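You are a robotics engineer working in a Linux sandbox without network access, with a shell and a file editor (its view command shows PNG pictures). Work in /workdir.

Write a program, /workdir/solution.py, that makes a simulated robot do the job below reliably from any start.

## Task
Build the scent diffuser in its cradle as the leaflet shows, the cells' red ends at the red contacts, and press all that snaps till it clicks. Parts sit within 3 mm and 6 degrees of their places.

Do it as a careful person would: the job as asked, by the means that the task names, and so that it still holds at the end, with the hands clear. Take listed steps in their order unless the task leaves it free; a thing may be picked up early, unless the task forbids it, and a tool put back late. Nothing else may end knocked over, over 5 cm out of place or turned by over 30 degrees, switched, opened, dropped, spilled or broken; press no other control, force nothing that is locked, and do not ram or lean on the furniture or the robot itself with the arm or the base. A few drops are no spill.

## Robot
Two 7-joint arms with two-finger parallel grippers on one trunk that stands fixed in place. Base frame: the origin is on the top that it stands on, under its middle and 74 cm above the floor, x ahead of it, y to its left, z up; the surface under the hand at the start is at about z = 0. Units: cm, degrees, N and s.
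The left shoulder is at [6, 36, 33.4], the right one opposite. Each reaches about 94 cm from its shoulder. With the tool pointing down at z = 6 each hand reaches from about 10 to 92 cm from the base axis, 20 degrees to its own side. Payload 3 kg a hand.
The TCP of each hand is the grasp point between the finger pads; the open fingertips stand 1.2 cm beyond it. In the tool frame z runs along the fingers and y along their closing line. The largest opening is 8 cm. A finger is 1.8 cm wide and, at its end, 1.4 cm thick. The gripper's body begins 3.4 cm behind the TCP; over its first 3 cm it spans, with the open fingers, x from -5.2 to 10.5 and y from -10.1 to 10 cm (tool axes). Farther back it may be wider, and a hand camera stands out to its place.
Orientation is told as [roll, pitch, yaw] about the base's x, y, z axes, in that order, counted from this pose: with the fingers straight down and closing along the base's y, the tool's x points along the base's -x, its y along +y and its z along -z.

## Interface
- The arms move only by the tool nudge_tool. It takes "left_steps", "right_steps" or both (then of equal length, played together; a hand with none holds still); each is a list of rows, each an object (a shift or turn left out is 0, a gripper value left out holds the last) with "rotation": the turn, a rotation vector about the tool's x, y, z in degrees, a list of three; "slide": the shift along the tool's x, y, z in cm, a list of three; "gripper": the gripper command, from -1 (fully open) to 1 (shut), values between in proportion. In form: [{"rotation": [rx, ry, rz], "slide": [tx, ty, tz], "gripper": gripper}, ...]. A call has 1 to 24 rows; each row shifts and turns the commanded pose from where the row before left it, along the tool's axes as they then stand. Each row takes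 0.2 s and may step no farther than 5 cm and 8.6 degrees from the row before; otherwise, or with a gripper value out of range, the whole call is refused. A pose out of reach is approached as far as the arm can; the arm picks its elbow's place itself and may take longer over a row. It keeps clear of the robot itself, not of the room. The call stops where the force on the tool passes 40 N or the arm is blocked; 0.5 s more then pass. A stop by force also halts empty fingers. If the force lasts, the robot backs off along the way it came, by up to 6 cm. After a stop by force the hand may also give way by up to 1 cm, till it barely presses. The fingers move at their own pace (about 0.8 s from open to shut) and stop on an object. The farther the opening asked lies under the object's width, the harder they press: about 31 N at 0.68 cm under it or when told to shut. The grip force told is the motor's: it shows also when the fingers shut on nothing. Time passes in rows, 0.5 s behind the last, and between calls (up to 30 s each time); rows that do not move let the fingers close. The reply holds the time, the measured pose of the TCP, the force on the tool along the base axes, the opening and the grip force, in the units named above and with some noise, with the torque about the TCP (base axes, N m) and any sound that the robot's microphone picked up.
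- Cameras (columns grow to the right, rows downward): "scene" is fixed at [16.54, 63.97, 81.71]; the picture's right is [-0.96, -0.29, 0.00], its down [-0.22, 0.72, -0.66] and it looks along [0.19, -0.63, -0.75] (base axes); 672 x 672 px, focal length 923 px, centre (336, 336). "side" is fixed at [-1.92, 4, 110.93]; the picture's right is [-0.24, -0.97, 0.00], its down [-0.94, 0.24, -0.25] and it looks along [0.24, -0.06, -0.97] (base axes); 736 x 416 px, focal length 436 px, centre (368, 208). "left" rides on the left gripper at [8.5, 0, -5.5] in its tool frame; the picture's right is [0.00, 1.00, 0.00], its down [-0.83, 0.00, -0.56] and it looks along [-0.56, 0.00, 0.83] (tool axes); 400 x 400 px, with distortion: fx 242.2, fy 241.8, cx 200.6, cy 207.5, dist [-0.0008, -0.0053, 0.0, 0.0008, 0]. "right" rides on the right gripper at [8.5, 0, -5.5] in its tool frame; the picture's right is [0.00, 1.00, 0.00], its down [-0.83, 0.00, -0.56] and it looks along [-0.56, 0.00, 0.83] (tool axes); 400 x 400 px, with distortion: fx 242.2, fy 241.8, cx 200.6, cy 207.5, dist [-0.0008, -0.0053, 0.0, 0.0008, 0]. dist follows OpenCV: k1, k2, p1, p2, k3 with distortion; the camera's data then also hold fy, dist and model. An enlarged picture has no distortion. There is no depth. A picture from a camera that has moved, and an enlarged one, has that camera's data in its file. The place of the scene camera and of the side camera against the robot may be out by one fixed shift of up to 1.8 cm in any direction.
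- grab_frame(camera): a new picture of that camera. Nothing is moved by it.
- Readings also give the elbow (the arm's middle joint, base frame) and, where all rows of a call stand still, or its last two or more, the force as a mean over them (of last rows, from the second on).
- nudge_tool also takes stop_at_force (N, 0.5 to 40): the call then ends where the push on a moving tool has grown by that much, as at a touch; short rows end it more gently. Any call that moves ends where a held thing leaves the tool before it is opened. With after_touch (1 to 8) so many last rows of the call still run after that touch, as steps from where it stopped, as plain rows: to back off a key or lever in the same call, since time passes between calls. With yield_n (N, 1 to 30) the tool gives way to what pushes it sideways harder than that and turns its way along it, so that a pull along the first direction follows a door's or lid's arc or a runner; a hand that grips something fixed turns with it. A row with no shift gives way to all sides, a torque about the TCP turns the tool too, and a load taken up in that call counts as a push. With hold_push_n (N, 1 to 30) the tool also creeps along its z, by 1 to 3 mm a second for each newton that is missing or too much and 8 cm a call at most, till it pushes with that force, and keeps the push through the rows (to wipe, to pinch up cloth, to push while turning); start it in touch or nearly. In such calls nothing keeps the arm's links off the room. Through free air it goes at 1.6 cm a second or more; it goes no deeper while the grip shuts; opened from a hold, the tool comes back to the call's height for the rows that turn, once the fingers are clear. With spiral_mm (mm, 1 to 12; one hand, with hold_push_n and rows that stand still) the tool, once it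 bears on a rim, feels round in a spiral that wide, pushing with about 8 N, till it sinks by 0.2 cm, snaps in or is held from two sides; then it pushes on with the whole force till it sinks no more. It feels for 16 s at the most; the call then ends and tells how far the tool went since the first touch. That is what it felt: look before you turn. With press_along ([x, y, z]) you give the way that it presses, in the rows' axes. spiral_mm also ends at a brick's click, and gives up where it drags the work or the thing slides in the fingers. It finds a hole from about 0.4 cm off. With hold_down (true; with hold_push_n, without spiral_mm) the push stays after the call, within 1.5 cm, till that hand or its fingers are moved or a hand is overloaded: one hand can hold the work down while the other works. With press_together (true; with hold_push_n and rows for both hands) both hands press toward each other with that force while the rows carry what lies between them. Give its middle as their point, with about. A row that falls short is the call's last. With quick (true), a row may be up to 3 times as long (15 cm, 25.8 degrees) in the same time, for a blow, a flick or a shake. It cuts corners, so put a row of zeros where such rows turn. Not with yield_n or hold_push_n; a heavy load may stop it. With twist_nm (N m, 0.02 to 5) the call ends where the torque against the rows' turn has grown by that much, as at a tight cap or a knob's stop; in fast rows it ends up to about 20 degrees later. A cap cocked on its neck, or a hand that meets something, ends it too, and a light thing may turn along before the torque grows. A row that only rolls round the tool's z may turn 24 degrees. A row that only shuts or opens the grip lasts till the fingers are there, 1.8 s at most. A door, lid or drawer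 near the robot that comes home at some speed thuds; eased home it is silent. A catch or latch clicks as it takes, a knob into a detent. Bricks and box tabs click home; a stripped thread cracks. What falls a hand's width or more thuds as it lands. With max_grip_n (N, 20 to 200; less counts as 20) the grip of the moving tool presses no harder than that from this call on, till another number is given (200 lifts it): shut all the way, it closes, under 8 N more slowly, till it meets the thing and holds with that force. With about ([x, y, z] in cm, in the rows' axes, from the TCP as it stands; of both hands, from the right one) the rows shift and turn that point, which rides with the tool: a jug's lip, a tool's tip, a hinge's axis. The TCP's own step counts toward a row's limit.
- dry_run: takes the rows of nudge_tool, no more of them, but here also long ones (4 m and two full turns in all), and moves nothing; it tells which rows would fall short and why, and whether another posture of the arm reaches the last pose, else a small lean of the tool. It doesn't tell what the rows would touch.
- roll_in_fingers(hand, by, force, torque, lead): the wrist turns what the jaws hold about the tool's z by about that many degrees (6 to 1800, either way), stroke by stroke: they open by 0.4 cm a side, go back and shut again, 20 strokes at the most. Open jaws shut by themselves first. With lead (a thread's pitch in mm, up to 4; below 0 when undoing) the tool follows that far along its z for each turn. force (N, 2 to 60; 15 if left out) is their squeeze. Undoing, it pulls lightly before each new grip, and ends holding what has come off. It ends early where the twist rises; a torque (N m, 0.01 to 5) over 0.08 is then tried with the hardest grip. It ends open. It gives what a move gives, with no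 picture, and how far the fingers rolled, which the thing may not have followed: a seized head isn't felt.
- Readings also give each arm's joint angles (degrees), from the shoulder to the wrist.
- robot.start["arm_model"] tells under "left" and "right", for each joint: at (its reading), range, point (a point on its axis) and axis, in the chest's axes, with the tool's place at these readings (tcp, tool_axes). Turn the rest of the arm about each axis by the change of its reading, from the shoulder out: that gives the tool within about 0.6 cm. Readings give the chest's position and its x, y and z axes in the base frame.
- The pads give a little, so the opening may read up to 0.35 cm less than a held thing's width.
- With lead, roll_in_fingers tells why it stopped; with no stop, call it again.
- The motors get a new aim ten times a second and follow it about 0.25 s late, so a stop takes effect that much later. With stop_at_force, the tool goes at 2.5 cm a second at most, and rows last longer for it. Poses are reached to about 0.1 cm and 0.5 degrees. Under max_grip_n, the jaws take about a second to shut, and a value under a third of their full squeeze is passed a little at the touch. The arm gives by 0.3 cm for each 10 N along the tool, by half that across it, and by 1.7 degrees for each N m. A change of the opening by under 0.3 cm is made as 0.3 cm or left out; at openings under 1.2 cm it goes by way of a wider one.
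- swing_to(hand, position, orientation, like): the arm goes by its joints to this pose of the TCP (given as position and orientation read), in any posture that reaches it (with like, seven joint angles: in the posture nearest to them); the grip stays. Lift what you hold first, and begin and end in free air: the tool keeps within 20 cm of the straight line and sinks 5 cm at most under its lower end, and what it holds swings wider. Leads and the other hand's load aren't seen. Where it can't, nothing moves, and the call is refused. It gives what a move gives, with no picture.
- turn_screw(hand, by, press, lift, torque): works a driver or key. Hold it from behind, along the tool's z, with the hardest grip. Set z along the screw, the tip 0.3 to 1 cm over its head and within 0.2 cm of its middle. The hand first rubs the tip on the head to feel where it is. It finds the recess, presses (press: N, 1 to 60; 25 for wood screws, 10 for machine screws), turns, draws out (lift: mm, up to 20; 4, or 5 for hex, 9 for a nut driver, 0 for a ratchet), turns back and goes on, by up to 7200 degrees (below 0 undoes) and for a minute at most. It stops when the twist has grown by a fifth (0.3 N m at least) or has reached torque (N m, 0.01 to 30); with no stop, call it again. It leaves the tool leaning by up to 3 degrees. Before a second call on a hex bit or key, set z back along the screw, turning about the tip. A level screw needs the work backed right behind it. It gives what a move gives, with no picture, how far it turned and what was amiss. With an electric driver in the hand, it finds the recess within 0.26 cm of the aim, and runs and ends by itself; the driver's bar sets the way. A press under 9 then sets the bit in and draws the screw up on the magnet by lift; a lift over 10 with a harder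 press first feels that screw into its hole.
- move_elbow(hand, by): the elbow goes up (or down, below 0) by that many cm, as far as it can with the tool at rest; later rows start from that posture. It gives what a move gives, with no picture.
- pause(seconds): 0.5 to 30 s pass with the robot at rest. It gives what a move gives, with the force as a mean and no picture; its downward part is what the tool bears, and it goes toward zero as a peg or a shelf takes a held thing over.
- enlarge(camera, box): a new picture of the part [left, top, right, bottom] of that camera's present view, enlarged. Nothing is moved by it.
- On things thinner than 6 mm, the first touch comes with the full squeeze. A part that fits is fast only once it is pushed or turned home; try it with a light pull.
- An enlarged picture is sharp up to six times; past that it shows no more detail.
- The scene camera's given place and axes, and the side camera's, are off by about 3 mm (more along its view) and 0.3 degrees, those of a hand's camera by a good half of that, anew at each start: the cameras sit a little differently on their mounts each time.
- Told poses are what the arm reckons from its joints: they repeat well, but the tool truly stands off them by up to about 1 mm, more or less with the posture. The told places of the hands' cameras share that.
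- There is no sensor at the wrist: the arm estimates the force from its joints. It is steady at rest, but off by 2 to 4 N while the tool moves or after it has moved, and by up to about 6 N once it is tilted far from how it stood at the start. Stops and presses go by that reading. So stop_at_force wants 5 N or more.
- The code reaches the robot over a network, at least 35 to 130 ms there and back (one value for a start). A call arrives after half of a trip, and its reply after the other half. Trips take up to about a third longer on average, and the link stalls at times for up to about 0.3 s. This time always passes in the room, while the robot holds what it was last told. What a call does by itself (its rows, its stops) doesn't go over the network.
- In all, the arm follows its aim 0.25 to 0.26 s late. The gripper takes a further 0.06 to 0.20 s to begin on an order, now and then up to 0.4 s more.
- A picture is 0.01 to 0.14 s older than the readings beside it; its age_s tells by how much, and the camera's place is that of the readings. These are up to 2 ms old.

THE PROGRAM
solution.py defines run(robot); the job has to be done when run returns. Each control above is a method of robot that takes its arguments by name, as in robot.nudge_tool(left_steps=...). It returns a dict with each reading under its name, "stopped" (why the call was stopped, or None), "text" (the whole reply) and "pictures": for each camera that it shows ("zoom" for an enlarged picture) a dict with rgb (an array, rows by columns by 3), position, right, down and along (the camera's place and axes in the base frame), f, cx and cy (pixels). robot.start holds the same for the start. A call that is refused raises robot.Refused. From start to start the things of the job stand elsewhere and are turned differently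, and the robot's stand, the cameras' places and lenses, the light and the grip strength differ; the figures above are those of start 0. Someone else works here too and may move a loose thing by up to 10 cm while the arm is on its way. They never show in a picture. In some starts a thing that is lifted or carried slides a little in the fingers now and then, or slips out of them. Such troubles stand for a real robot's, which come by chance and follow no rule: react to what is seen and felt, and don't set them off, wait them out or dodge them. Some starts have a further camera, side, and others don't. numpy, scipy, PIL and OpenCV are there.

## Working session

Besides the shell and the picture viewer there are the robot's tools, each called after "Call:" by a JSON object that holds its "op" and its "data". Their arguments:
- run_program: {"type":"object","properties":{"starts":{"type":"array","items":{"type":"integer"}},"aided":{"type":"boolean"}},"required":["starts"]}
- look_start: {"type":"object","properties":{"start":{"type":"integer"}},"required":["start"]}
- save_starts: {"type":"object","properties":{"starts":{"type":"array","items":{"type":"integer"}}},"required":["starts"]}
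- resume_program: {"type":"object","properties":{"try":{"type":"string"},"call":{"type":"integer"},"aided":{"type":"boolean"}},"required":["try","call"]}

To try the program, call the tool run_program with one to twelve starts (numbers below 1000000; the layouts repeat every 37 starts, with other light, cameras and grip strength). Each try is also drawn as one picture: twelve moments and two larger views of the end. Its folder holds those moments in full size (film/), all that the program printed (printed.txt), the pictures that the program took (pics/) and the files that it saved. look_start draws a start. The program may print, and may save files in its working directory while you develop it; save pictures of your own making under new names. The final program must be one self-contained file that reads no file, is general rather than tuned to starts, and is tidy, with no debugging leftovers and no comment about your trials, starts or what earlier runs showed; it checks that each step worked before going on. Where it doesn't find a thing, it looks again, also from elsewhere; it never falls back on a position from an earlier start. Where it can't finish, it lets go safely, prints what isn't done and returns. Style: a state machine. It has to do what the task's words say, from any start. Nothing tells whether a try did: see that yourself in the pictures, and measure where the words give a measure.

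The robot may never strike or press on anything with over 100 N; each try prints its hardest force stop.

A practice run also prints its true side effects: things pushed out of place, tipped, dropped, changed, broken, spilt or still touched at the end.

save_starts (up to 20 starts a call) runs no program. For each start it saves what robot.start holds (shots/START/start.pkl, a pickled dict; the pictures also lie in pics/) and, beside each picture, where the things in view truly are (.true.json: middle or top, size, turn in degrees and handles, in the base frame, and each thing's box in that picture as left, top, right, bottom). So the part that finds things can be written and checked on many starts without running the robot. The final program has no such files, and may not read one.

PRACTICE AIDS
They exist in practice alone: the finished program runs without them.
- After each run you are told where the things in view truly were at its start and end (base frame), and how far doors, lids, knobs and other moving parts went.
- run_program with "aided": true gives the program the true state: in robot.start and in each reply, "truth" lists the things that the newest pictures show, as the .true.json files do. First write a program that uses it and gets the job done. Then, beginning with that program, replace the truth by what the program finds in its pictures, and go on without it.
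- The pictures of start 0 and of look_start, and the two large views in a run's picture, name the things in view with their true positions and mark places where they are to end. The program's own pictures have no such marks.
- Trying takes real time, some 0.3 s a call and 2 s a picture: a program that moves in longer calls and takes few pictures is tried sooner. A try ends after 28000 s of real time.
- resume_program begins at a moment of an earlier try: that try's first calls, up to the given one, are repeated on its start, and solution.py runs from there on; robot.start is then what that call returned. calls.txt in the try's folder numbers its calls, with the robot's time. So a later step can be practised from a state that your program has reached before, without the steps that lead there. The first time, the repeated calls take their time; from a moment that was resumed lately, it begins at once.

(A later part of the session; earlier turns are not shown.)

```bash
cd /workdir && grep -h "TRUE tube bundle" runs/0[3-5]*/log.txt | awk '{print $NF, $(NF-1)}' | awk '{print $1}' | sort | uniq -c; grep -H "TRUE tube bundle" runs/0[3-5]*/log.txt | grep t18 | head -20; echo; grep -H "TRIAL" runs/0[3-5]*/log.txt | sed 's/runs.//; s/.log.txt: *//' 
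```

```text
      1 t178
     76 t180
      2 t90
runs/030_start39/log.txt:    TRUE tube bundle [5.51 0.   8.3 ] y-144 t180 
runs/030_start42/log.txt:    TRUE tube bundle [5.65 0.07 8.3 ] y-144 t180 
runs/030_start43/log.txt:    TRUE tube bundle [5.46 0.05 8.3 ] y-144 t180 
runs/030_start44/log.txt:    TRUE tube bundle [ 5.58 -0.02  8.3 ] y143 t180 
runs/030_start49/log.txt:    TRUE tube bundle [5.45 0.03 8.3 ] y-144 t180 
runs/030_start56/log.txt:    TRUE tube bundle [5.51 0.24 8.3 ] y-145 t180 
runs/030_start57/log.txt:    TRUE tube bundle [5.57 0.13 8.3 ] y-144 t180 
runs/031_start61/log.txt:    TRUE tube bundle [5.39 0.12 8.3 ] y-144 t180 
runs/031_start62/log.txt:    TRUE tube bundle [5.55 0.15 8.3 ] y-71 t180 
runs/031_start63/log.txt:    TRUE tube bundle [ 5.61 -0.11  8.3 ] y145 t180 
runs/031_start67/log.txt:    TRUE tube bundle [5.47 0.11 8.3 ] y-72 t180 
runs/033_start101/log.txt:    TRUE tube bundle [ 5.73 -0.04  8.3 ] y143 t180 
runs/033_start105/log.txt:    TRUE tube bundle [ 5.54 -0.05  8.3 ] y143 t180 
runs/033_start116/log.txt:    TRUE tube bundle [5.51 0.05 8.3 ] y-144 t180 
runs/033_start74/log.txt:    TRUE tube bundle [5.46 0.04 8.3 ] y1 t180 
runs/033_start75/log.txt:    TRUE tube bundle [ 5.57 -0.01  8.3 ] y144 t180 
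runs/033_start78/log.txt:    TRUE tube bundle [ 5.47 -0.06  8.3 ] y72 t180 
runs/038_start77/log.txt:    TRUE tube bundle [5.6  0.01 8.3 ] y73 t180 
runs/039_start84/log.txt:    TRUE tube bundle [5.61 0.14 8.3 ] y-143 t180 
runs/039_start87/log.txt:    TRUE tube bundle [5.63 0.06 8.3 ] y-144 t180 

030_start39TRIAL [-0.02] [16.13 16.26  2.8 ] y-170 t180
030_start39TRIAL [-0.02, 0.1] [20.05 12.68  2.8 ] y-129 t0
030_start43TRIAL [0.14] [-0.95 15.84  2.8 ] y13 t0
030_start44TRIAL [-0.01] [ 1.89 12.71  2.8 ] y171 t180
030_start44TRIAL [-0.01, 0.1] [-1.38 16.14  2.8 ] y3 t0
030_start49TRIAL [-0.02] [27.17 16.02  2.8 ] y10 t180
030_start49TRIAL [-0.01] [37.87 22.91  2.8 ] y-3 t180
030_start49TRIAL [-0.01, 0.1] [41.17 26.61  2.8 ] y-20 t0
030_start56TRIAL [-0.02] [ 5.93 16.14  2.8 ] y5 t180
030_start56TRIAL [-0.02, 0.12] [13.13 16.28  2.8 ] y21 t0
030_start57TRIAL [-0.0] [40.4  19.36  2.8 ] y-89 t180
030_start57TRIAL [-0.0, 0.11] [40.4  15.86  2.8 ] y-99 t0
031_start61TRIAL [0.13] [ 2.69 15.82  2.8 ] y11 t0
031_start62TRIAL [0.01] [20.04 12.68  2.8 ] y32 t180
031_start62TRIAL [0.01, 0.1] [20.04 12.78  2.8 ] y-174 t0
031_start63TRIAL [-0.01] [-35.86  12.4    2.8 ] y-1 t180
031_start63TRIAL [-0.01, 0.11] [-32.47   8.89   2.8 ] y39 t0
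031_start67TRIAL [-0.03] [16.68 16.27  2.8 ] y30 t180
031_start67TRIAL [-0.03, 0.13] [41.  30.4  2.8] y-25 t0
031_start67TRIAL [0.09] [41.  30.4  2.8] y-25 t0
033_start101TRIAL [0.11] [-4.24 12.56  2.8 ] y36 t0
033_start105TRIAL [-0.011] [37.38 23.26  2.8 ] y-10 t180
033_start105TRIAL [-0.011, 0.13] [40.75 26.79  2.8 ] y-23 t0
033_start116TRIAL [-0.02] [37.51  5.49  2.8 ] y-64 t180
033_start116TRIAL [-0.02, 0.12] [37.51  5.59  2.8 ] y-82 t0
033_start74TRIAL [0.11] [ 5.89 16.04  2.8 ] y-170 t0
033_start75TRIAL [-0.0] [22.97  8.77  2.8 ] y-70 t180
033_start75TRIAL [-0.0, 0.1] [19.68 12.38  2.8 ] y-46 t0
033_start78TRIAL [0.0] [ 5.79 15.94  2.8 ] y-170 t180
033_start78TRIAL [0.0, 0.13] [ 2.29 15.95  2.8 ] y9 t0
038_start77TRIAL [-0.01] [37.66 -5.45  2.8 ] y-91 t180
038_start77TRIAL [0.12] [35.13 -8.33  2.8 ] y-56 t0
039_start84TRIAL [-0.02] [-28.86   5.63   2.8 ] y25 t180
039_start84TRIAL [-0.02, 0.12] [-28.86   5.63   2.8 ] y41 t0
039_start87TRIAL [-0.02] [ 9.   15.97  2.8 ] y-168 t180
039_start87TRIAL [-0.02, 0.12] [40.39 30.11  2.8 ] y-41 t0
039_start88TRIAL [0.1] [ 2.99 15.93  2.8 ] y9 t0
039_start89TRIAL [0.1] [-0.97 16.21  2.8 ] y4 t0
039_start90TRIAL [-0.01] [13.61 15.92  2.8 ] y29 t180
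039_start90TRIAL [-0.01, 0.14] [ 6.41 16.06  2.8 ] y175 t0
039_start91TRIAL [-0.02] [12.42 15.98  2.8 ] y-170 t180
039_start91TRIAL [-0.02, 0.09] [ 8.92 16.19  2.8 ] y-2 t0
039_start92TRIAL [0.12] [ 9.4  15.91  2.8 ] y-170 t0
039_start95TRIAL [0.1] [16.47 12.34  2.8 ] y175 t0
043_start103TRIAL [-0.02] [37.36 30.18  2.8 ] y-30 t180
043_start103TRIAL [-0.02, 0.14] [40.78 26.91  2.8 ] y-5 t0
043_start106TRIAL [0.01] [45.19 30.21  2.8 ] y87 t180
043_start106TRIAL [0.099] [44.79 23.31  2.8 ] y44 t0
043_start106TRIAL [0.12] [44.79 23.41  2.8 ] y44 t0
043_start108TRIAL [0.1] [41.   26.67  2.8 ] y-31 t0
043_start109TRIAL [0.02] [ 2.76 16.13  2.8 ] y38 t180
043_start109TRIAL [0.02, 0.07] [44.66 29.71  2.8 ] y-104 t0
043_start82TRIAL [0.15] [16.81 15.88  2.8 ] y170 t0
043_start83TRIAL [0.01] [37.71 26.44  2.8 ] y-31 t180
043_start83TRIAL [0.01, 0.1] [41.22 30.03  2.8 ] y-46 t0
043_start85TRIAL [0.12] [ 2.93 16.03  2.8 ] y8 t0
043_start88TRIAL [0.1] [ 5.93 16.08  2.8 ] y10 t0
043_start96TRIAL [0.01] [ 9.51 16.12  2.8 ] y10 t180
043_start96TRIAL [0.01, 0.12] [19.92 12.74  2.8 ] y135 t0
043_start97TRIAL [-0.03] [44.72 20.29  2.8 ] y-52 t180
043_start97TRIAL [-0.01] [44.65 26.29  2.8 ] y105 t180
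043_start97TRIAL [-0.01, 0.12] [41.05 26.3   2.8 ] y-165 t0
044_start107TRIAL [-0.03] [-4.22 12.28  2.8 ] y33 t180
044_start107TRIAL [-0.03, 0.14] [-32.53  22.64   2.8 ] y-179 t0
044_start110TRIAL [0.13] [-1.31 16.06  2.8 ] y10 t0
044_start113TRIAL [-0.011] [ 9.39 16.    2.8 ] y37 t180
044_start113TRIAL [-0.011, 0.1] [47.9 33.6  2.8] y-77 t0
044_start114TRIAL [-0.02] [37.49 -5.37  2.8 ] y-90 t180
044_start114TRIAL [-0.02, 0.12] [33.99 -5.17  2.8 ] y-95 t0
044_start117TRIAL [0.11] [-1.06 15.74  2.8 ] y6 t0
044_start123TRIAL [0.1] [27.02 19.32  2.8 ] y-171 t0
044_start137TRIAL [-0.03] [-32.25  16.37   2.8 ] y3 t180
044_start137TRIAL [-0.03, 0.12] [-32.51   9.27   2.8 ] y45 t0
044_start138TRIAL [0.12] [ 2.29 15.54  2.8 ] y35 t0
044_start139TRIAL [0.09] [37.57 30.02  2.8 ] y-9 t0
044_start88TRIAL [0.11] [ 2.59 15.9   2.8 ] y11 t0
044_start99TRIAL [0.12] [13.14 15.51  2.8 ] y15 t0
045_start107TRIAL [0.01] [-4.5  12.63  2.8 ] y11 t180
045_start107TRIAL [0.01, 0.11] [-36.05  22.88   2.8 ] y-161 t0
045_start107TRIAL [0.12] [20.22  9.04  2.8 ] y-122 t0
046_start111TRIAL [0.11] [ 5.67 15.96  2.8 ] y-171 t0
046_start115TRIAL [-0.01] [ 5.57 16.13  2.8 ] y-170 t180
046_start115TRIAL [-0.01, 0.1] [ 2.17 16.11  2.8 ] y4 t0
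046_start118TRIAL [-0.02] [ 2.35 12.65  2.8 ] y169 t180
046_start118TRIAL [-0.02, 0.1] [44.34 19.69  2.8 ] y-144 t0
046_start130TRIAL [0.01] [12.08 16.33  2.8 ] y22 t180
046_start130TRIAL [0.1] [ 2.38 15.88  2.8 ] y-178 t0
046_start137TRIAL [0.0] [-32.53  15.93   2.8 ] y4 t180
046_start137TRIAL [0.0, 0.09] [-32.53   8.93   2.8 ] y44 t0
046_start141TRIAL [-0.01] [16.49 15.66  2.8 ] y57 t180
046_start141TRIAL [-0.01, 0.1] [41.06 29.7   2.8 ] y-58 t0
046_start142TRIAL [-0.01] [37.62 22.88  2.8 ] y-11 t180
046_start142TRIAL [-0.01, 0.11] [40.82 26.48  2.8 ] y-23 t0
046_start150TRIAL [-0.01] [ 9.29 16.15  2.8 ] y25 t180
046_start150TRIAL [-0.01, 0.11] [47.85 33.42  2.8 ] y-59 t0
049_start1002TRIAL [-0.01] [37.6  -5.28  2.8 ] y-89 t180
049_start1002TRIAL [-0.01, 0.12] [34.   -5.29  2.8 ] y-94 t0
049_start1004TRIAL [-0.02] [37.56  5.31  2.8 ] y-66 t180
049_start1004TRIAL [-0.02, 0.12] [37.46  5.41  2.8 ] y-79 t0
049_start1009TRIAL [0.09] [-33.31  15.97   2.8 ] y176 t0
049_start1009TRIAL [0.11] [-27.61  16.27   2.8 ] y-165 t0
049_start1020TRIAL [0.11] [16.31 12.5   2.8 ] y165 t0
049_start1025TRIAL [0.12] [-32.7   12.47   2.8 ] y176 t0
049_start1027TRIAL [0.101] [36.73 30.86  2.8 ] y-10 t0
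049_start1033TRIAL [0.1] [41.01 26.78  2.8 ] y-33 t0
049_start112TRIAL [-0.01] [23.18  8.95  2.8 ] y-50 t180
049_start112TRIAL [-0.01, 0.1] [40.69 -8.54  2.8 ] y-122 t0
049_start131TRIAL [-0.02] [40.84 19.62  2.8 ] y-92 t180
049_start131TRIAL [-0.02, 0.14] [40.76 16.12  2.8 ] y-119 t0
049_start135TRIAL [0.12] [ 2.26 16.21  2.8 ] y16 t0
049_start153TRIAL [-0.03] [37.44  5.55  2.8 ] y-76 t180
049_start153TRIAL [0.12] [37.13  5.65  2.8 ] y-57 t0
052_start2000TRIAL [-0.019] [13.   15.89  2.8 ] y25 t180
052_start2000TRIAL [-0.04] [ 2.4  16.11  2.8 ] y5 t180
052_start2000TRIAL [-0.04, 0.09] [ 9.4 16.1  2.8] y-177 t0
052_start2012TRIAL [0.08] [ 6.24 16.25  2.8 ] y9 t0
052_start2018TRIAL [-0.01] [40.77 19.6   2.8 ] y-89 t180
052_start2018TRIAL [-0.01, 0.12] [40.88 16.    2.8 ] y-123 t0
052_start2030TRIAL [-0.01] [44.82 29.76  2.8 ] y-25 t180
052_start2030TRIAL [-0.01, 0.1] [44.82 29.66  2.8 ] y-45 t0
```

```bash
cd /workdir && grep -n "def bundle_shape" -A16 src/b_shapes.py; grep -n "def sleeve_shape" -A8 src/b_shapes.py; grep -n "def vent_cap_shape" -A10 src/b_shapes.py; cat src/f_finding.py
```

```text
132:def bundle_shape():
133-    shape = Shape(0.1).arc(2.07, 3.78).arc(2.07, 4.09)
134-    shape.cones += [(0, 0, 1.8, 0.6, 1.8, 5.87), (0, 0, 1.95, 5.87, 1.95, 6.8), (0, 0, 1.95, 6.8, 0, 6.8)]
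135-    for b in SIDES:
136-        fivefold(shape, [(0.309, b * 0.167), (1.597, b * 1.104)], 6.8)
137-        fivefold(shape, [(0.41, b * 0.135), (1.52, b * 0.943)], 6.8)
138-        fivefold(shape, [(1.859, 0), (1.824, b * 0.45), (1.71, b * 0.85)], 6.8)
139-        fivefold(shape, [(1.9, 0), (1.86, b * 0.45), (1.75, b * 0.85)], 0.86)
140-        for z in (5.87, 6.8):
141-            fivefold(shape, [(1.966, 0), (1.922, b * 0.5), (1.806, b * 0.95)], z)
142-    return shape
143-
144-
145-def toppled_bundle_shape():
146-    """On its side the bundle also shows its flanks, its wicks and where the filling ends."""
147-    shape = bundle_shape()
148-    shape.flanks += [(0, 0, 2.0, 0.86, 2.0, 5.87), (0, 0, 2.05, 5.87, 2.05, 6.8)]
159:def sleeve_shape():
160-    return Clear(0.15).lathe([(2.762, 0), (2.762, 6.8)]).arc(2.56, 0).arc(2.56, 6.8)
161-
162-
163-def vent_cap_shape():
164-    profile = [(0, 0), (2.4, 0), (2.4, 0.7), (2.766, 0.7), (2.766, 1.69), (2.466, 2.0), (0, 2.0)]
165-    shape = Shape(0.12).lathe(profile, rims=(3, 4, 5))
166-    for b in SIDES:
167-        fivefold(shape, [(0.68, b * 0.13), (1.35, b * 0.62)], 2.0)
163:def vent_cap_shape():
164-    profile = [(0, 0), (2.4, 0), (2.4, 0.7), (2.766, 0.7), (2.766, 1.69), (2.466, 2.0), (0, 2.0)]
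165-    shape = Shape(0.12).lathe(profile, rims=(3, 4, 5))
166-    for b in SIDES:
167-        fivefold(shape, [(0.68, b * 0.13), (1.35, b * 0.62)], 2.0)
168-    for k in range(5):
169-        shape.arc(1.67, 2.0, start=72 * k - 19, end=72 * k + 19)
170-    return shape
171-

# ----------------------------------------------------------------------------
# Finding things by colour and outline
# ----------------------------------------------------------------------------

ANY = (-9, 9)
COLOURS = {  # ranges of log brightness, blueness and greenness, counted from the table's
    "table": ((-9, 0.6), (-0.27, 0.45), (-0.13, 0.13)),
    "neutral": (ANY, (-0.9, -0.27), (-0.15, 0.15)),
    "dark": ((-9, 0.3), (-0.9, -0.27), (-0.15, 0.15)),
    "grey": ((-0.3, 0.8), (-0.9, -0.3), (-0.15, 0.15)),
    "hazy": ((-0.2, 0.6), (-0.45, -0.11), (-0.15, 0.15)),
    "pale": ((0.25, 9), (-1.0, -0.3), (-0.15, 0.15)),
    "white": ((0.55, 9), (-1.0, -0.3), (-0.15, 0.15)),
    "not white": ((-9, 0.4), ANY, ANY),
    "orange": (ANY, (-9, -1.0), (-0.22, 0.22)),
    "red": (ANY, (-9, -0.85), (-9, -0.22)),
    "lime": (ANY, (-9, -0.75), (0.28, 9)),
    "green": (ANY, (-0.75, -0.05), (0.2, 9)),
    "teal": (ANY, (-0.05, 0.7), (0.17, 9)),
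}
BITS = {name: 1 << k for k, name in enumerate(["seen", *COLOURS])}
FAINT_RATING, SURE_RATING = 0.03, 0.12   # of a thing that is found


def colour_bits(picture):
    """For each pixel the colours that it may be; none where the hand is in the way."""
    red, green, blue = np.log(picture.soft + 6).transpose(2, 0, 1)
    tone = np.dstack([(red + green + blue) / 3, blue - red, green - (red + blue) / 2])
    bluish = (np.abs(tone[..., 1] - 0.74) < 0.41) & (np.abs(tone[..., 2]) < 0.15)
    tone -= np.median(tone[bluish], axis=0) if bluish.mean() > 0.02 else (np.median(tone[..., 0]) - 0.8, 0.55, 0.02)
    bits = np.full(bluish.shape, BITS["seen"], np.uint16)
    for name, ranges in COLOURS.items():
        low, high = np.transpose(ranges)
        bits[cv2.inRange(tone, low.astype(float), high.astype(float)) > 0] |= BITS[name]
    coarse = np.dstack(np.meshgrid(*(np.linspace(0, size - 1, 80) for size in picture.size)))
    hand = hidden_by([picture.hand], picture.on_plane(coarse, 0).reshape(-1, 3), picture.eye, 0.15)
    bits[cv2.resize(hand.reshape(80, 80).astype(np.float32), tuple(picture.size)) > 0] = 0
    return bits


class Grid:
    """Square cells over the table; the pose is that of the first cell."""

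    def __init__(self, pose, extent, cell):
        self.pose, self.cell = pose, cell
        self.size = tuple(int(length / cell) + 1 for length in extent)

    def lay(self, image, picture, z):
        """The picture's image as it falls on the cells at this height."""
        lens = np.array([[picture.f, 0, picture.centre[0]], [0, picture.f, picture.centre[1]], [0, 0, 1]])
        cells = np.c_[self.pose[:3, :2] * self.cell, self.pose[:3, 3] + z * UP - picture.eye]
        return cv2.warpPerspective(image, lens @ picture.pose[:3, :3].T @ cells, self.size,
                                   flags=cv2.INTER_NEAREST | cv2.WARP_INVERSE_MAP)

    def places(self, rows, columns, z=0.0):
        return carry(self.pose, np.stack(np.broadcast_arrays(columns * self.cell, rows * self.cell, z), -1))

    def all_places(self):
        return self.places(*np.indices(self.size[::-1]))

    def cells_under(self, places):
        """The rows and columns of the nearest cells."""
        cells = np.round(carry(inverse(self.pose), places)[:, :2] / self.cell).astype(int)
        columns, rows = cells.clip(0, np.subtract(self.size, 1)).T
        return rows, columns

    def values_at(self, values, places):
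        """What the cells hold under these places; 0 outside the grid."""
        cells = carry(inverse(self.pose), places)[..., 1::-1] / self.cell
        return ndimage.map_coordinates(values, np.moveaxis(cells, -1, 0), float, order=1)


def disc(radius):
    return cv2.getStructuringElement(cv2.MORPH_ELLIPSE, (2 * int(round(radius)) + 1,) * 2)


def outline(points):
    return cv2.convexHull(np.round(np.asarray(points)[:, :2] * 16).astype(np.int32))


class Finder:
    """Looks for things in a set of pictures; less so where the room is known to hold something large."""

    def __init__(self, pictures, grid, room=None):
        self.pictures, self.grid, self.shares = pictures, grid, {}
        self.open = room.grid.values_at(room.open, grid.all_places()) if room else np.ones(grid.size[::-1])
        self.bits = [colour_bits(picture) for picture in pictures]

    def share(self, colour, z):
        """For each cell the share of its views that show the colour, and whether it is seen at all."""
        key = colour, round(z * 4) / 4
        if key not in self.shares:
            hits, seen = np.zeros((2, *self.grid.size[::-1]), np.float32)
            for picture, bits in zip(self.pictures, self.bits):
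                laid = self.grid.lay(bits, picture, key[1])
                hits += (laid & BITS[colour]) > 0
                seen += laid > 0
            self.shares[key] = hits / np.maximum(seen, 1), np.minimum(seen, 1)
        return self.shares[key]

    @staticmethod
    def mean_under(mask, layer):
        values, seen = (cv2.filter2D(image, -1, mask / np.float32(mask.sum()), borderType=cv2.BORDER_CONSTANT)
                        for image in layer)
        return np.clip(values / np.maximum(seen, 0.6), 0, 1)

    def likeness(self, kind, pose):
        """For each cell how well the colours there suit the kind, lying as in the pose."""
        cell, points = self.grid.cell, carry(pose, kind.shape.skin)
        half = int(np.abs(points[:, :2]).max() / cell) + 6
        foot = cv2.fillConvexPoly(np.zeros((2 * half + 1,) * 2, np.uint8), outline(points / cell + half), 1, shift=4)
        inside, ring = cv2.erode(foot, disc(1)), cv2.dilate(foot, disc(4)) - cv2.dilate(foot, disc(1))
        own, (table, seen) = self.share(kind.colour, points[:, 2].mean()), self.share("table", 0)
        if kind is SLEEVE and not lies(pose):   # only its upper rim shows well
            inside, own = foot - cv2.erode(foot, disc(2)), self.share(kind.colour, kind.height)
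        score = self.mean_under(inside, own) * (1 - 0.7 * self.mean_under(ring, own))
        score *= 0.2 + 0.8 * self.mean_under(ring, (np.minimum(2.5 * table, 1), seen)) ** 2
        for colour, group in itertools.groupby(kind.side_marks if lies(pose) else kind.marks, lambda mark: mark[0]):
            patches = np.zeros_like(foot)
            for _, middle, radius in group:
                x, y, z = carry(pose, middle)
                cv2.circle(patches, (round(x / cell) + half, round(y / cell) + half), round(radius / cell), 1, -1)
            score *= 0.25 + 0.75 * self.mean_under(patches, self.share(colour, z))
        return score

    def guesses(self, kind, count):
        """The likeliest poses of the kind, with their scores."""
        found = []
        for rest in kind.rests[:1] if kind.tumbles else kind.rests:
            period = (360 if kind.side_marks else 180) if lies(rest) else kind.period
            size = np.abs(carry(rest, kind.shape.skin)[:, :2]).max()
            yaws = np.arange(0, period, np.clip(35 / size, 4, 15)) if period > 72 else [0]
            best, turns = np.zeros((2, *self.grid.size[::-1]), np.float32)
            for yaw in yaws:
                score = self.likeness(kind, flat(yaw=yaw) @ rest)
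                turns[score > best] = yaw
                best = np.maximum(best, score)
            best *= 0.4 + 0.6 * self.open
            for _ in range(count):
                row, column = np.unravel_index(best.argmax(), best.shape)
                place = self.grid.places(row, column)
                found.append((float(best[row, column]), flat(*place, turns[row, column]) @ rest))
                cv2.circle(best, (int(column), int(row)), int(max(0.7 * size, 1.2) / self.grid.cell), 0, -1)
        return sorted(found, key=lambda guess: -guess[0])

    def nearest_pictures(self, points):
        showing = [picture for picture in self.pictures if picture.shows(picture.project(points)[0]).mean() > 0.15]
        return sorted(showing, key=lambda picture: np.linalg.norm(picture.eye - points.mean(0)))[:5]

    def examine(self, kind, score, pose, propped=False):
        pictures = self.nearest_pictures(carry(pose, kind.shape.skin))
        fit = fit_propped(kind, raised(pose, 0.4), 0.3, pictures) if propped else fit_resting(kind, pose, 0.3, pictures)
        return Thing(kind, fit.pose if propped else levelled(kind, fit.pose), score * fit.support)

    def find(self, kinds, known=(), earlier=(), missed=()):
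        """One thing for each entry of the list, as far as they show; no two in one place.

        The places of earlier things are looked at too; a place counts less where a close look has missed the thing.
        """
        candidates = []
        for kind in dict.fromkeys(kinds):
            guesses = self.guesses(kind, kinds.count(kind) + 5)
            least = max(0.04, 0.3 * guesses[kinds.count(kind) - 1][0])
            guesses += [(0.4, thing.pose) for thing in earlier if thing.kind is kind]
            candidates += [self.examine(kind, score, pose) for score, pose in guesses if score > least]
        candidates = [thing for thing in candidates
                      if thing.rating > (FAINT_RATING if self.grid.values_at(self.open, thing.points()).mean() > 0.7
                                         else SURE_RATING)]
        for thing, miss in itertools.product(candidates, missed):
            if thing.kind is miss.kind and lies(thing.pose) == lies(miss.pose) and overlap(thing, miss) > 0.3:
                thing.rating *= 0.4
        wanted, found = list(kinds), []
        for thing in sorted(candidates, key=lambda thing: -thing.rating):
            rivals = [other for other in [*known, *found] if {thing.kind, other.kind} != {CELL, RACK}]
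            if thing.kind in wanted and all(overlap(thing, other) < 0.3 for other in rivals):
                wanted.remove(thing.kind)
                found.append(thing)
        return [self.examine(thing.kind, 1, thing.pose, True) if props_under(thing, [*known, *found]) else thing
                for thing in found]


def levelled(kind, pose):
    """The nearest pose in which the thing lies flat on the table."""
    rest = max((*kind.rests, END_OVER_END), key=lambda rest: rest[2, :3] @ pose[2, :3])
    return flat(*(pose @ inverse(rest))[:2, 3], 0, heading((pose @ inverse(rest))[:3, 0])) @ rest


def fit_resting(kind, pose, doubt, pictures, blockers=()):
    pose = levelled(kind, pose)
    shape, spin, variants = kind.shape, 15 * doubt, [np.eye(4)]
    if kind is BUNDLE and lies(pose):
        shape = toppled_bundle_shape()
        variants = [end @ flat(z=along) for end in (np.eye(4), END_OVER_END) for along in (0, -0.8, 0.8, -1.6, 1.6)]
    elif lies(pose):
        middle = flat(z=kind.height / 2)
        variants = [middle @ frame(axes=turn((by, 0, 0))) @ inverse(middle) for by in sorted(range(-80, 81, 20), key=abs)]
    elif kind.period == 72:
        spin, variants = 7, [flat(yaw=by) for by in (0, 18, 36, -18)]
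    elif kind.period == 0:
        spin = 0.01
    cov = spread((doubt, doubt, 0.06), (0.15, 0.15, spin))
    return best_fit(fit_shape(shape, pose @ variant, cov, pictures, blockers) for variant in variants)


def whichever_way_up(kind, fit, pictures, blockers):
    """The fit of a small part, or a clearly better one in any of its rests at the same place."""
    floor = carry(fit.pose, kind.shape.skin)[:, 2].min()
    perched = floor > 0.25
    place = *carry(fit.pose, kind.height / 2 * UP)[:2], floor * perched
    cov = spread((0.3, 0.3, 0.3), (8, 8, 8)) if perched else spread((0.3, 0.3, 0.06), (2.5, 2.5, 8))
    poses = [flat(*place, yaw) @ rest for rest in kind.rests for yaw in range(0, 360, 20 if lies(rest) else 360)]
    other = max((fit_shape(kind.shape, pose, cov, pictures, blockers) for pose in poses), key=Fit.evidence)
    other.pose = other.pose if perched else levelled(kind, other.pose)
    return other if other.evidence() > fit.evidence() + 4 else fit


def fit_propped(kind, pose, doubt, pictures, blockers=()):
    """Fits a thing that is round about its x and lies on something."""
    cov = spread([doubt] * 3, (0.01, 20 * doubt, 15 * doubt), pose[:3, :3])
    return fit_shape(kind.shape, pose, cov, pictures, blockers)


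def seat_guesses(seat, kind):
    """Poses, with their spreads, of a part in its seat, proud of it, or with one side on its rim."""
    guesses = [((0, 0, 0), 0.08, 1.5), ((0, 0, 0.4), 0.1, 5)]
    guesses += [((*polar(0.4, side), 0.4, *polar(11, side - 90)), 0.2, 4) for side in range(0, 360, 60)]
    return [(shifted(seat, step), spread((doubt, doubt, 0.2), (tilt, tilt, 1.5 if kind.period else 0.01)))
            for step, doubt, tilt in guesses]


def height_map(things, grid):
    points, heights = np.vstack([thing.points() for thing in things]), np.zeros(grid.size[::-1])
    np.maximum.at(heights, grid.cells_under(points), points[:, 2])
    return ndimage.grey_closing(heights, 5)


def perches(lost, things):
    """Poses in which a part that left the fingers like this may have come to rest on the things."""
    kind, grid = lost.kind, Grid(flat(*(lost.pose[:2, 3] - 20)), (40, 40), 0.2)
    heights = height_map(things, grid)
    yaws = heading(lost.pose[:3, 0]) + np.array((0, -15, 15, -30, 30) if kind.period else (0,))
    for x, y, yaw in itertools.product(*(lost.pose[:2, 3:] + np.arange(-7, 7.1, 0.5)), yaws):
        foot = carry(flat(x, y, 0, yaw), kind.shape.skin)[:, :2]
        under = np.c_[foot, heights[grid.cells_under(np.c_[foot, 0 * foot[:, 0]])]]
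        if under[:, 2].max() > 0.1:
            faces = ConvexHull(np.vstack([under, under * (1, 1, 0) - UP])).equations
            faces = faces[faces[:, 2] > 0.7]
            levels = -(faces[:, :2] @ (x, y) + faces[:, 3]) / faces[:, 2]
            for normal, level in zip(faces[levels.argsort()[:1], :3], np.sort(levels)):
                yield frame((x, y, level), Rotation.align_vectors(normal, UP)[0].as_matrix()) @ flat(yaw=yaw)


def fit_perched(kind, poses, pictures, blockers):
    """The best fit near any of the poses, by its edges and by how much of it shows the kind's colour."""
    masks = [((colour_bits(picture) & BITS[kind.colour]) > 0).astype(np.float32) for picture in pictures]
    skin = kind.shape.skin[::len(kind.shape.skin) // 60 + 1]

    def coloured(poses):
        pixels = [picture.project([carry(pose, skin) for pose in poses])[0] for picture in pictures]
        shown = [picture.shows(at) for picture, at in zip(pictures, pixels)]
        hits = [picture.sample(at, mask) for picture, at, mask in zip(pictures, pixels, masks)]
        return np.multiply(hits, shown).sum((0, 2)) / (1 + np.sum(shown, (0, 2)))

    poses, spin, fits = [poses[k] for k in np.argsort(-coloured(poses))[:60]], 7 if kind.period else 0.01, []
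    for doubts in [((0.25, 0.25, 0.3), (6, 6, spin)), ((0.5, 0.5, 0.6), (8, 3, spin))]:
        fits += [fit_shape(kind.shape, pose, spread(*doubts, pose[:3, :3]), pictures, blockers) for pose in poses]
        ranks = np.argsort(-(0.3 + coloured([fit.pose for fit in fits])) * [fit.support for fit in fits])
        poses = [fits[k].pose for k in ranks[:12]]
    return whichever_way_up(kind, fits[ranks[0]], pictures, blockers) if kind.tumbles else fits[ranks[0]]


def overlap(a, b):
    """The share of the smaller footprint that lies in the other."""
    hulls = [cv2.convexHull(thing.points()[:, :2].astype(np.float32)) for thing in (a, b)]
    return cv2.intersectConvexConvex(*hulls)[0] / min(map(cv2.contourArea, hulls))


def props_under(thing, others):
    return [other for other in others if thing.kind is CELL and other.kind is RACK and overlap(thing, other) > 0.01]
```

```bash
cd /workdir; sed -n 1130,1256p runs/050_start2000/calls.txt | awk '{printf "%s:%s:%s ", $1,$2,substr($4,1,5)}' | fold -w 220; echo; cat runs/053_start2000/calls.txt | head -5; grep -n "TRIAL" -B42 runs/052_start2000/log.txt | sed -n 1,200p | cut -c1-190 | grep -v "^--" | tail -95
```

```text
1130:1102.7:nudge 1131:1103.5:nudge 1132:1103.6:enlar 1133:1103.8:enlar 1134:1103.9:enlar 1135:1104.0:enlar 1136:1105.4:nudge 1137:1106.3:nudge 1138:1107.1:nudge 1139:1108.0:nudge 1140:1109.8:nudge 1141:1111.1:nudge 1142
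:1112.3:nudge 1143:1113.3:nudge 1144:1115.5:move_ 1145:1116.0:dry_r 1146:1117.0:nudge 1147:1118.4:nudge 1148:1124.0:nudge 1149:1125.0:nudge 1150:1127.2:swing 1151:1130.1:swing 1152:1131.0:move_ 1153:1131.2:dry_r 1154:113
6.6:nudge 1155:1137.5:nudge 1156:1137.6:enlar 1157:1137.8:enlar 1158:1137.9:enlar 1159:1138.0:enlar 1160:1141.8:nudge 1161:1142.8:nudge 1162:1143.6:nudge 1163:1144.5:nudge 1164:1148.3:nudge 1165:1149.1:nudge 1166:1149.9:
nudge 1167:1150.8:nudge 1168:1151.6:nudge 1169:1153.0:nudge 1170:1154.2:pause 1171:1155.2:nudge 1172:1155.3:enlar 1173:1155.6:enlar 1174:1155.7:enlar 1175:1155.9:enlar 1176:1158.6:move_ 1177:1158.7:dry_r 1178:1160.0:nudg
e 1179:1163.1:nudge 1180:1164.3:nudge 1181:1164.4:enlar 1182:1164.5:enlar 1183:1164.7:enlar 1184:1164.8:enlar 1185:1166.0:nudge 1186:1167.8:nudge 1187:1168.8:nudge 1188:1170.1:nudge 1189:1171.1:nudge 1190:1172.8:move_ 11
91:1172.9:dry_r 1192:1173.8:nudge 1193:1176.4:nudge 1194:1177.4:nudge 1195:1177.6:enlar 1196:1177.7:enlar 1197:1177.8:enlar 1198:1178.0:enlar 1199:1181.0:nudge 1200:1182.2:nudge 1201:1184.4:nudge 1202:1185.3:nudge 1203:1
186.1:nudge 1204:1186.9:nudge 1205:1187.8:nudge 1206:1189.3:nudge 1207:1190.4:pause 1208:1191.4:nudge 1209:1191.6:enlar 1210:1191.7:enlar 1211:1191.9:enlar 1212:1192.1:enlar 1213:1193.5:move_ 1214:1193.7:dry_r 1215:1194.
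7:nudge 1216:1196.1:nudge 1217:1198.3:nudge 1218:1199.4:nudge 1219:1199.5:enlar 1220:1199.6:enlar 1221:1199.8:enlar 1222:1199.9:enlar 1223:1200.5:enlar 1224:1200.7:enlar 1225:1200.8:enlar 1226:1201.0:enlar 1227:1202.4:nu
dge 1228:1203.2:nudge 1229:1204.0:nudge 1230:1204.9:nudge 1231:1207.3:nudge 1232:1209.1:nudge 1233:1210.0:nudge 1234:1210.8:nudge 1235:1211.6:nudge 1236:1212.5:nudge 1237:1213.3:nudge 1238:1215.8:nudge 1239:1217.7:nudge 
1240:1218.5:nudge 1241:1219.3:nudge 1242:1220.2:nudge 1243:1221.0:nudge 1244:1222.0:nudge 1245:1226.5:nudge 1246:1228.3:nudge 1247:1229.3:nudge 1248:1230.2:nudge 1249:1231.0:nudge 1250:1231.8:nudge 1251:1232.7:nudge 1252
:1237.1:nudge 1253:1238.9:nudge 1254:1239.9:nudge 1255:1240.9:nudge 1256:1241.9:move_ 
1 0.1 s enlarge
2 0.3 s enlarge
3 1.8 s nudge_tool
4 3.0 s nudge_tool
5 3.1 s enlarge
243-    TRUE clear sleeve [13.   15.89  2.2 ] y-79 t90 
244-  plan sleeve right cost 1.5 at [40.12 -6.83  2.76] yaw -260 lean 46 final False call 1284
245-    114_sleeve_approach_at s0.45 n488 p4 d[-0.1   0.04 -0.08  0.04  0.01  0.74] #0 of [0.45 0.45]
246-    115_sleeve_carry_held s0.43 n529 p4 d[-0.04  0.06  0.05  0.07 -0.23 -0.  ] #0 of [0.43 0.43 0.44 0.27]
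247-  carry cost 6.8 stage [40.5 -9.   0. ] [13.7, 40.2, 39.7, 120.7, -56.2, 79.9, -8.6]
248-    116_sleeve_set_down_held s0.41 n527 p4 d[-0.01  0.01  0.   -0.21  0.22  0.  ] #0 of [0.41 0.41 0.41 0.23]
249-     # 1328  row 5 (right hand): touch  F[0.6 0.9 0.6] w5.54
250-    TRUE clear sleeve [13.1  15.99  2.8 ] y25 t180 
251-  plan cap right cost 0.0 at [ 51.7  -25.52   2.  ] yaw 54 lean 0 final True call 1331
252-    117_cap_approach_at s0.82 n439 p4 d[-0.16 -0.08 -0.02 -0.07 -0.17 -0.21]
253-    118_cap_carry_held s0.83 n385 p4 d[ 0.03 -0.02  0.07 -0.02 -0.08 -0.1 ]
254-  carry cost 0.2 seat [26.2, 7.8, 11.3, 149.0, -5.6, 23.8, -59.7]
255-    119_cap_try_on_held s0.76 n384 p4 d[ 0.03  0.02 -0.03  0.05  0.03 -0.09]
256-    120_cap_try_on_at s0.50 n410 p4 d[ 0.   -0.   -0.04  0.14 -0.15  0.  ]
257-     # 1373  row 11 (right hand): touch  F[ 0.8  3.8 -0.2] w5.41
258-     # 1374 push 4   F[-0.6  2.5  4.2] w5.41
259-     # 1380  row 9 (right hand): touch  F[-1.9  1.1  0.3] w5.41
260-     # 1381 push 4   F[-3.1  0.   4.7] w5.41
261-     # 1387  row 24 (right hand): touch  F[-0.3  1.4  2.4] w5.41
262-     # 1388 push 4   F[-1.7  0.8  5.5] w5.41
263-     # 1394  row 21 (right hand): touch  F[-1.2  3.1 -0.5] w5.41
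264-     # 1395 push 4   F[-1.6  2.1  2.4] w5.41
265:    TRIAL [-0.019] [13.   15.89  2.8 ] y25 t180
266-    121_cap_put_back_held s0.81 n383 p4 d[0.   0.01 0.01 0.01 0.14 0.13]
267-     # 1412  row 5 (right hand): touch  F[-2.2  1.3  0.4] w5.41
268-  plan sleeve right cost 1.2 at [40.49 -9.02  5.56] yaw -240 lean 44 final False call 1415
269-    122_sleeve_approach_at s0.51 n513 p4 d[-0.13  0.05 -0.04 -0.03 -0.04 -0.  ]
270-    123_sleeve_carry_held s0.43 n528 p4 d[-0.01 -0.02 -0.04 -0.03  0.14  0.  ] #0 of [0.43 0.43 0.43 0.23]
271-  carry cost 15.4 stage [39.91 -2.15  2.76] [1.3, 20.3, 24.7, 141.4, 59.6, 42.2, -148.2]
272-    124_sleeve_set_down_held s0.43 n527 p4 d[ 0.1   0.03  0.04 -0.19  0.    0.  ] #0 of [0.43 0.43 0.43 0.23]
273-     ~ slid #1456 t1509.3 (held 15.2s) set_down [1.44 0.02 1.45] -> [1.77 0.34 1.34] [40.1 -5.5  2.8] y-170.0 t90 w7.52 tcp[40.06 -3.28  2.46]
274-    TRUE clear sleeve [ 9.5  15.59  2.2 ] y-80 t90 
275-  plan sleeve left cost 1.7 at [40.88 -7.67  2.76] yaw -80 lean 46 final False call 1458
276-    125_sleeve_approach_at s0.50 n488 p4 d[-0.31  0.06 -0.07 -0.05 -0.01 -0.35]
277-    126_sleeve_carry_held s0.50 n527 p4 d[-0.01  0.06  0.06  0.09  0.05 -0.  ]
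278-  carry cost 6.7 stage [40.5 -9.   0. ] [29.6, 59.2, 37.4, 82.4, -42.0, 98.1, -1.1]
279-     # 1493   {'heard': 'thud'} F[ 1.2  1.  -0.4] w5.12
280-     ~ slid #1493 t1557.5 (held 4.4s) set_down [ 1.49 -0.01  1.57] -> [-5.26 -0.02  7.03] [40.4 -6.2  4.4] y-110.0 t102 w5.12 tcp[40.66 -7.52 13.08]
281-     # 1494  row 1 (left hand): the held thing left the tool  F[ 1.4 -0.2 -0.1] w4.32
282-     ~ slid #1494 t1558.1 (held 5.0s) set_down [-5.26 -0.02  7.03] -> [-5.53  0.26  9.02] [40.4 -5.2  2.8] y-171.0 t90 w4.32 tcp[40.6  -7.61 13.1 ]
283-  !! set_down: the hand was stopped on its way call 1494 t 1558 (array([40.6 , -7.61, 13.1 ]), 4.32, [44.2, 43.3, 17.1, 86.5, -24.9, 96.1, -12.1])
284-  found 2/2 in 7s cap(52,-25)0.46 sleeve(41,-9)0.38
285-  plan sleeve right cost 1.3 at [40.07 -2.99  2.76] yaw -260 lean 46 final False call 1545
286-    127_sleeve_approach_at s0.44 n489 p4 d[-0.12 -0.05 -0.1   0.06  0.01 -0.79] #0 of [0.44 0.45]
287-    128_sleeve_carry_held s0.44 n529 p4 d[ 0.   -0.01  0.02 -0.05  0.13  0.  ] #0 of [0.44 0.44 0.44 0.33]
288-  carry cost 6.8 stage [40.5  1.5  0. ] [18.0, 44.1, 39.4, 113.4, -54.3, 84.0, -8.2]
289-    129_sleeve_set_down_held s0.41 n529 p4 d[-0.    0.04 -0.02 -0.14  0.05  0.  ] #0 of [0.41 0.4  0.41 0.22]
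290-     # 1585  row 5 (right hand): touch  F[ 1.4  0.9 -1.3] w5.54
291-    TRUE clear sleeve [ 2.5  16.01  2.8 ] y5 t180 
292-  plan cap right cost 0.0 at [ 51.78 -25.47   2.  ] yaw 54 lean 0 final True call 1588
293-    130_cap_approach_at s0.83 n436 p4 d[-0.17 -0.1  -0.03  0.06 -0.04  0.07]
294-    131_cap_carry_held s0.83 n383 p4 d[-0.02 -0.01  0.08  0.11 -0.02  0.21]
295-  carry cost 0.1 seat [35.8, 16.3, 10.9, 135.5, -6.2, 28.6, -30.2]
296-    132_cap_try_on_held s0.73 n385 p4 d[-0.02  0.02 -0.    0.29  0.18  0.05]
297-    133_cap_try_on_at s0.57 n413 p4 d[ 0.1   0.09 -0.04  0.14 -0.19  0.  ]
298-     # 1634  row 10 (right hand): touch  F[-1.1  1.  -0.9] w5.41
299-     # 1635 push 4   F[-3.3  0.7  3.4] w5.41
300-     # 1641  row 13 (right hand): touch  F[-2.8  1.7  0.3] w5.41
301-     # 1642 push 4   F[-3.8  1.6  4.9] w5.41
302-     # 1648  row 24 (right hand): touch  F[-1.4  1.4  0.7] w5.41
303-     # 1649 push 4   F[-1.9  0.9  3.5] w5.41
304-     # 1655  row 24 (right hand): touch  F[-0.6  1.   1.7] w5.41
305-     # 1656 push 4   F[-0.4  1.2  3.3] w5.41
306:    TRIAL [-0.04] [ 2.4  16.11  2.8 ] y5 t180
307-    134_cap_put_back_held s0.80 n385 p4 d[ 0.03 -0.01  0.27 -0.58 -0.22  1.86] #1 of [0.45 0.8  0.8  0.21]
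308-     # 1673  row 5 (right hand): touch  F[-1.1  0.7  1.1] w5.38
309-  plan sleeve right cost 1.2 at [40.58  1.57  5.56] yaw -260 lean 44 final False call 1676
310-    135_sleeve_approach_at s0.53 n512 p4 d[-0.03  0.03 -0.03 -0.05  0.   -0.  ]
311-    136_sleeve_carry_held s0.42 n528 p4 d[-0.03  0.01  0.04 -0.06  0.15  0.  ] #0 of [0.42 0.42 0.42 0.19]
312-  carry cost 15.3 stage [39.91  1.35  2.76] [11.5, 25.0, 30.7, 135.3, 88.9, 25.6, -146.5]
313-    137_sleeve_set_down_held s0.41 n526 p4 d[ 0.02  0.05 -0.06 -0.09  0.02  0.  ] #0 of [0.41 0.41 0.41 0.2 ]
314-     ~ slid #1715 t1793.7 (held 12.0s) set_down [1.49 0.04 1.44] -> [1.69 0.41 1.52] [40.2 -2.1  2.8] y-170.0 t90 w7.52 tcp[40.2   0.2   2.64]
315-    TRUE clear sleeve [ 6.1 15.7  2.2] y-80 t90 
316-  plan sleeve left cost 1.6 at [40.88 -4.17  2.76] yaw -80 lean 46 final False call 1717
317-    138_sleeve_approach_at s0.51 n489 p4 d[-0.27 -0.03 -0.04 -0.03 -0.    0.2 ]
318-    139_sleeve_carry_held s0.46 n529 p4 d[-0.    0.01  0.09  0.64  0.12 -0.  ]
319-  carry cost 6.7 stage [40.5 -5.5  0. ] [25.6, 55.4, 37.4, 90.2, -41.7, 94.9, -0.2]
320-    140_sleeve_set_down_held s0.42 n529 p4 d[-0.03 -0.01 -0.04 -0.03 -0.03  0.  ] #0 of [0.42 0.42 0.42 0.27]
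321-     # 1758  row 5 (left hand): touch  F[ 1.3 -0.5 -1.7] w5.5
322-    TRUE clear sleeve [ 9.4 16.1  2.8] y-177 t0 
323-  plan cap right cost 0.0 at [ 51.61 -25.57   1.97] yaw 90 lean 0 final True call 1761
324-    141_cap_approach_at s0.79 n431 p4 d[  0.01   0.07  -0.05   0.05  -0.12 -17.69]
325-    142_cap_carry_held s0.80 n387 p4 d[-0.03  0.01  0.03  0.01  0.04 -0.06]
326-  carry cost 0.2 seat [8.3, 12.2, 30.8, 144.8, -14.1, 25.3, -10.3]
327-    143_cap_try_on_held s0.62 n385 p4 d[ 0.02  0.03 -0.06  0.2   0.22 -0.23]
328-    144_cap_try_on_at s0.58 n413 p4 d[ 0.11  0.11 -0.05  0.09 -0.17 -0.  ]
329-     # 1810  row 8 (right hand): touch  F[ 0.2  2.2 -0.4] w5.47
330-     # 1811 push 4   F[-0.8  1.3  5.8] w5.47
331-     # 1817  row 11 (right hand): touch  F[-1.5  0.8  0.7] w5.47
332-     # 1818 push 4   F[-1.5 -0.5  3.6] w5.47
333-     # 1824  row 18 (right hand): touch  F[-2.5  0.   3. ] w5.47
334-     # 1825 push 4   F[-2.3  0.3  2.3] w5.47
335-     # 1831  row 19 (right hand): touch  F[-1.4  0.7 -0.3] w5.47
336-     # 1832 push 4   F[-1.7  0.   4.2] w5.47
337:    TRIAL [-0.04, 0.09] [ 9.4 16.1  2.8] y-177 t0
```

```bash
cd /workdir && cat > solution.py <<'EOF'
import numpy as np
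def run(robot):
    r = robot.grab_frame(camera="right")
    def tell(tag, r):
        T = {t["name"]: (t["centre"], t["tilt"]) for t in r.get("truth", []) if t["name"] in ("clear sleeve", "vent cap")}
        print(tag, r["right_position"], r["right_orientation"], r["right_wrist_force"], r["right_gripper_width"], (r["stopped"] or "")[:30], T)
    r = robot.pause(seconds=0.5)
    tell("start", r); print(r["left_position"], r["right_joint angles"])
    z0 = r["right_position"][2]
    def up(r):
        for k in range(3):
            r = robot.nudge_tool(right_steps=[{"slide": [0, 0, (r["right_position"][2] - z0) / 2]}] * 2)
        return r
    for k in range(3):
        r = robot.nudge_tool(right_steps=[{"slide": [0, 0, 0.05]}] * 24, stop_at_force=5); tell("down", r)
        r = robot.nudge_tool(right_steps=[{}] * 6, hold_push_n=4, press_along=[0, 0, 1]); tell("push", r)
        r = robot.nudge_tool(right_steps=[{}] * 6, hold_push_n=4, press_along=[0, 0, 1]); tell("push", r)
        r = up(r)
    r = robot.nudge_tool(right_steps=[{"slide": [0, 0, 0.1]}] * 6)
    for k in range(14):
        r = robot.nudge_tool(right_steps=[{"slide": [0, 0, 0.05]}, {}, {}]); tell("step", r)
        if r["right_wrist_force"][2] > 7: break
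    up(r)
EOF
```

```text
(no output)
```

Call:
{"op": "resume_program", "data": {"try": "050_start2000", "call": 1244, "aided": true}}

```text
start 2000: the program ran to its end; ended at 1273 s after 33 calls; force stops 0; side effects: df crown is still touched; picture: runs/054_start2000/film.png
truly, at the start (base frame, cm): diffuser chassis middle [32.4, 31.6, 1.6], turned -98.0 degrees; small fan middle [42.1, 5.5, 0.5], turned 0.0 degrees; circuit board middle [41.1, 34.3, 1.4], turned 114.0 degrees; filter pad middle [29.6, -11.4, 0.5], turned 29.0 degrees; scented tube bundle middle [31.4, -25.4, 3.4], turned 108.0 degrees; fan retainer middle [34.9, 0.3, 0.5], turned 117.0 degrees; fan retainer middle [32.3, 10.1, 0.5], turned -18.0 degrees; battery cell middle [42.2, -2.7, 0.7], turned 62.0 degrees; battery cell middle [46.8, 12.6, 0.7], turned -122.0 degrees; diffuser cover middle [14.0, 4.1, 1.7], turned -84.0 degrees; battery hatch middle [3.6, 15.4, 0.8], turned 5.0 degrees; speed knob middle [11.2, -15.2, 0.8], turned 25.0 degrees; green key cap middle [31.1, 3.2, 0.6], turned 3.0 degrees; red key cap middle [19.7, -16.4, 0.6], turned 5.0 degrees; turret cup middle [20.5, -34.4, 1.7], turned -90.0 degrees; clear sleeve middle [42.6, -13.3, 2.8], turned 109.0 degrees
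truly, at the end (base frame, cm): diffuser chassis middle [24.5, 4.0, 2.2], turned -90.0 degrees; small fan middle [24.6, -1.5, 2.6], turned 90.0 degrees; circuit board middle [24.6, 4.0, 4.0], turned -90.0 degrees; filter pad middle [24.5, -1.6, 4.9], turned 13.0 degrees; scented tube bundle middle [24.5, -1.7, 8.9], turned 54.0 degrees; battery cell middle [25.6, 9.6, 2.9], turned -90.0 degrees; battery cell middle [23.4, 9.6, 2.9], turned -91.0 degrees; diffuser cover middle [24.5, 4.0, 3.2], turned -90.0 degrees; battery hatch middle [24.6, 9.6, 4.8], turned -90.0 degrees; speed knob middle [25.4, 4.0, 5.3], turned -51.0 degrees; green key cap middle [23.3, 5.1, 5.1], turned 108.0 degrees; red key cap middle [23.3, 2.9, 5.1], turned -28.0 degrees; turret cup middle [24.5, -1.5, 6.1], turned 126.0 degrees; clear sleeve middle [40.5, -9.0, 3.4], turned -55.0 degrees; vent cap middle [40.5, -9.0, 7.8], turned 46.0 degrees; leaflet middle [61.4, 4.0, 13.3], turned -90.0 degrees
start [40.47, -8.88, 9.08] [0.7, 0.1, 102.5] [-0.6, 1.0, -0.7] 5.41  {'clear sleeve': ([40.5, -9.0, 3.4], 180)}
[22.03, 70.43, 44.02] [23.2, 11.2, 13.7, 148.5, -6.7, 21.4, -59.6]
down [40.51, -8.88, 8.38] [0.6, 0.1, 102.5] [-1.6, 0.3, -0.1] 5.38 stopped in row 20 (right hand) {'clear sleeve': ([40.5, -9.0, 3.4], 180)}
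push [40.59, -8.9, 8.38] [0.5, 0.1, 102.4] [-1.0, 0.8, 1.7] 5.38  {'clear sleeve': ([40.5, -9.0, 3.4], 180)}
push [40.57, -8.86, 8.38] [0.3, 0.1, 102.4] [-0.6, -0.4, 5.4] 5.38  {'clear sleeve': ([40.5, -9.0, 3.4], 180)}
down [40.51, -8.88, 8.4] [0.6, 0.0, 102.4] [0.0, 3.1, 1.5] 5.38 stopped in row 16 (right hand) {'clear sleeve': ([40.5, -9.0, 3.4], 180)}
push [40.52, -8.88, 8.39] [0.5, 0.0, 102.4] [-0.9, 3.0, 3.7] 5.38  {'clear sleeve': ([40.5, -9.0, 3.4], 180)}
push [40.52, -8.87, 8.39] [0.5, 0.0, 102.4] [-0.9, 3.0, 3.5] 5.38  {'clear sleeve': ([40.5, -9.0, 3.4], 180)}
down [40.53, -8.9, 8.38] [0.6, 0.0, 102.4] [-1.6, 2.6, -0.2] 5.38 stopped in row 20 (right hand) {}
push [40.54, -8.88, 8.36] [0.3, 0.1, 102.4] [-1.1, 2.4, 3.8] 5.38  {'clear sleeve': ([40.5, -9.0, 3.4], 180)}
push [40.54, -8.87, 8.36] [0.3, 0.1, 102.4] [-1.2, 2.6, 3.8] 5.38  {'clear sleeve': ([40.5, -9.0, 3.4], 180)}
step [40.5, -8.89, 8.47] [0.6, 0.0, 102.4] [-0.1, 1.8, 0.3] 5.38  {'clear sleeve': ([40.5, -9.0, 3.4], 180)}
step [40.49, -8.89, 8.36] [0.6, 0.0, 102.4] [0.2, 0.9, 0.9] 5.38  {'clear sleeve': ([40.5, -9.0, 3.4], 180)}
step [40.5, -8.89, 8.37] [0.6, 0.0, 102.4] [0.3, 1.0, 0.9] 5.38  {'clear sleeve': ([40.5, -9.0, 3.4], 180)}
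step [40.51, -8.88, 8.36] [0.5, 0.0, 102.4] [0.2, 1.1, 2.3] 5.38  {'clear sleeve': ([40.5, -9.0, 3.4], 180)}
step [40.51, -8.88, 8.36] [0.5, 0.0, 102.4] [0.4, 1.2, 2.3] 5.38  {'clear sleeve': ([40.5, -9.0, 3.4], 180)}
step [40.53, -8.87, 8.35] [0.4, 0.0, 102.4] [-0.1, 0.9, 5.1] 5.38  {'clear sleeve': ([40.5, -9.0, 3.4], 180)}
step [40.53, -8.87, 8.35] [0.3, 0.0, 102.4] [-0.2, 0.9, 5.0] 5.38  {'clear sleeve': ([40.5, -9.0, 3.4], 180)}
step [40.53, -8.87, 8.35] [0.3, 0.0, 102.4] [-0.1, 0.9, 4.9] 5.38  {'clear sleeve': ([40.5, -9.0, 3.4], 180)}
step [40.51, -8.85, 8.35] [0.2, 0.1, 102.4] [-0.5, 0.1, 8.2] 5.38  {'clear sleeve': ([40.5, -9.0, 3.4], 180)}
```

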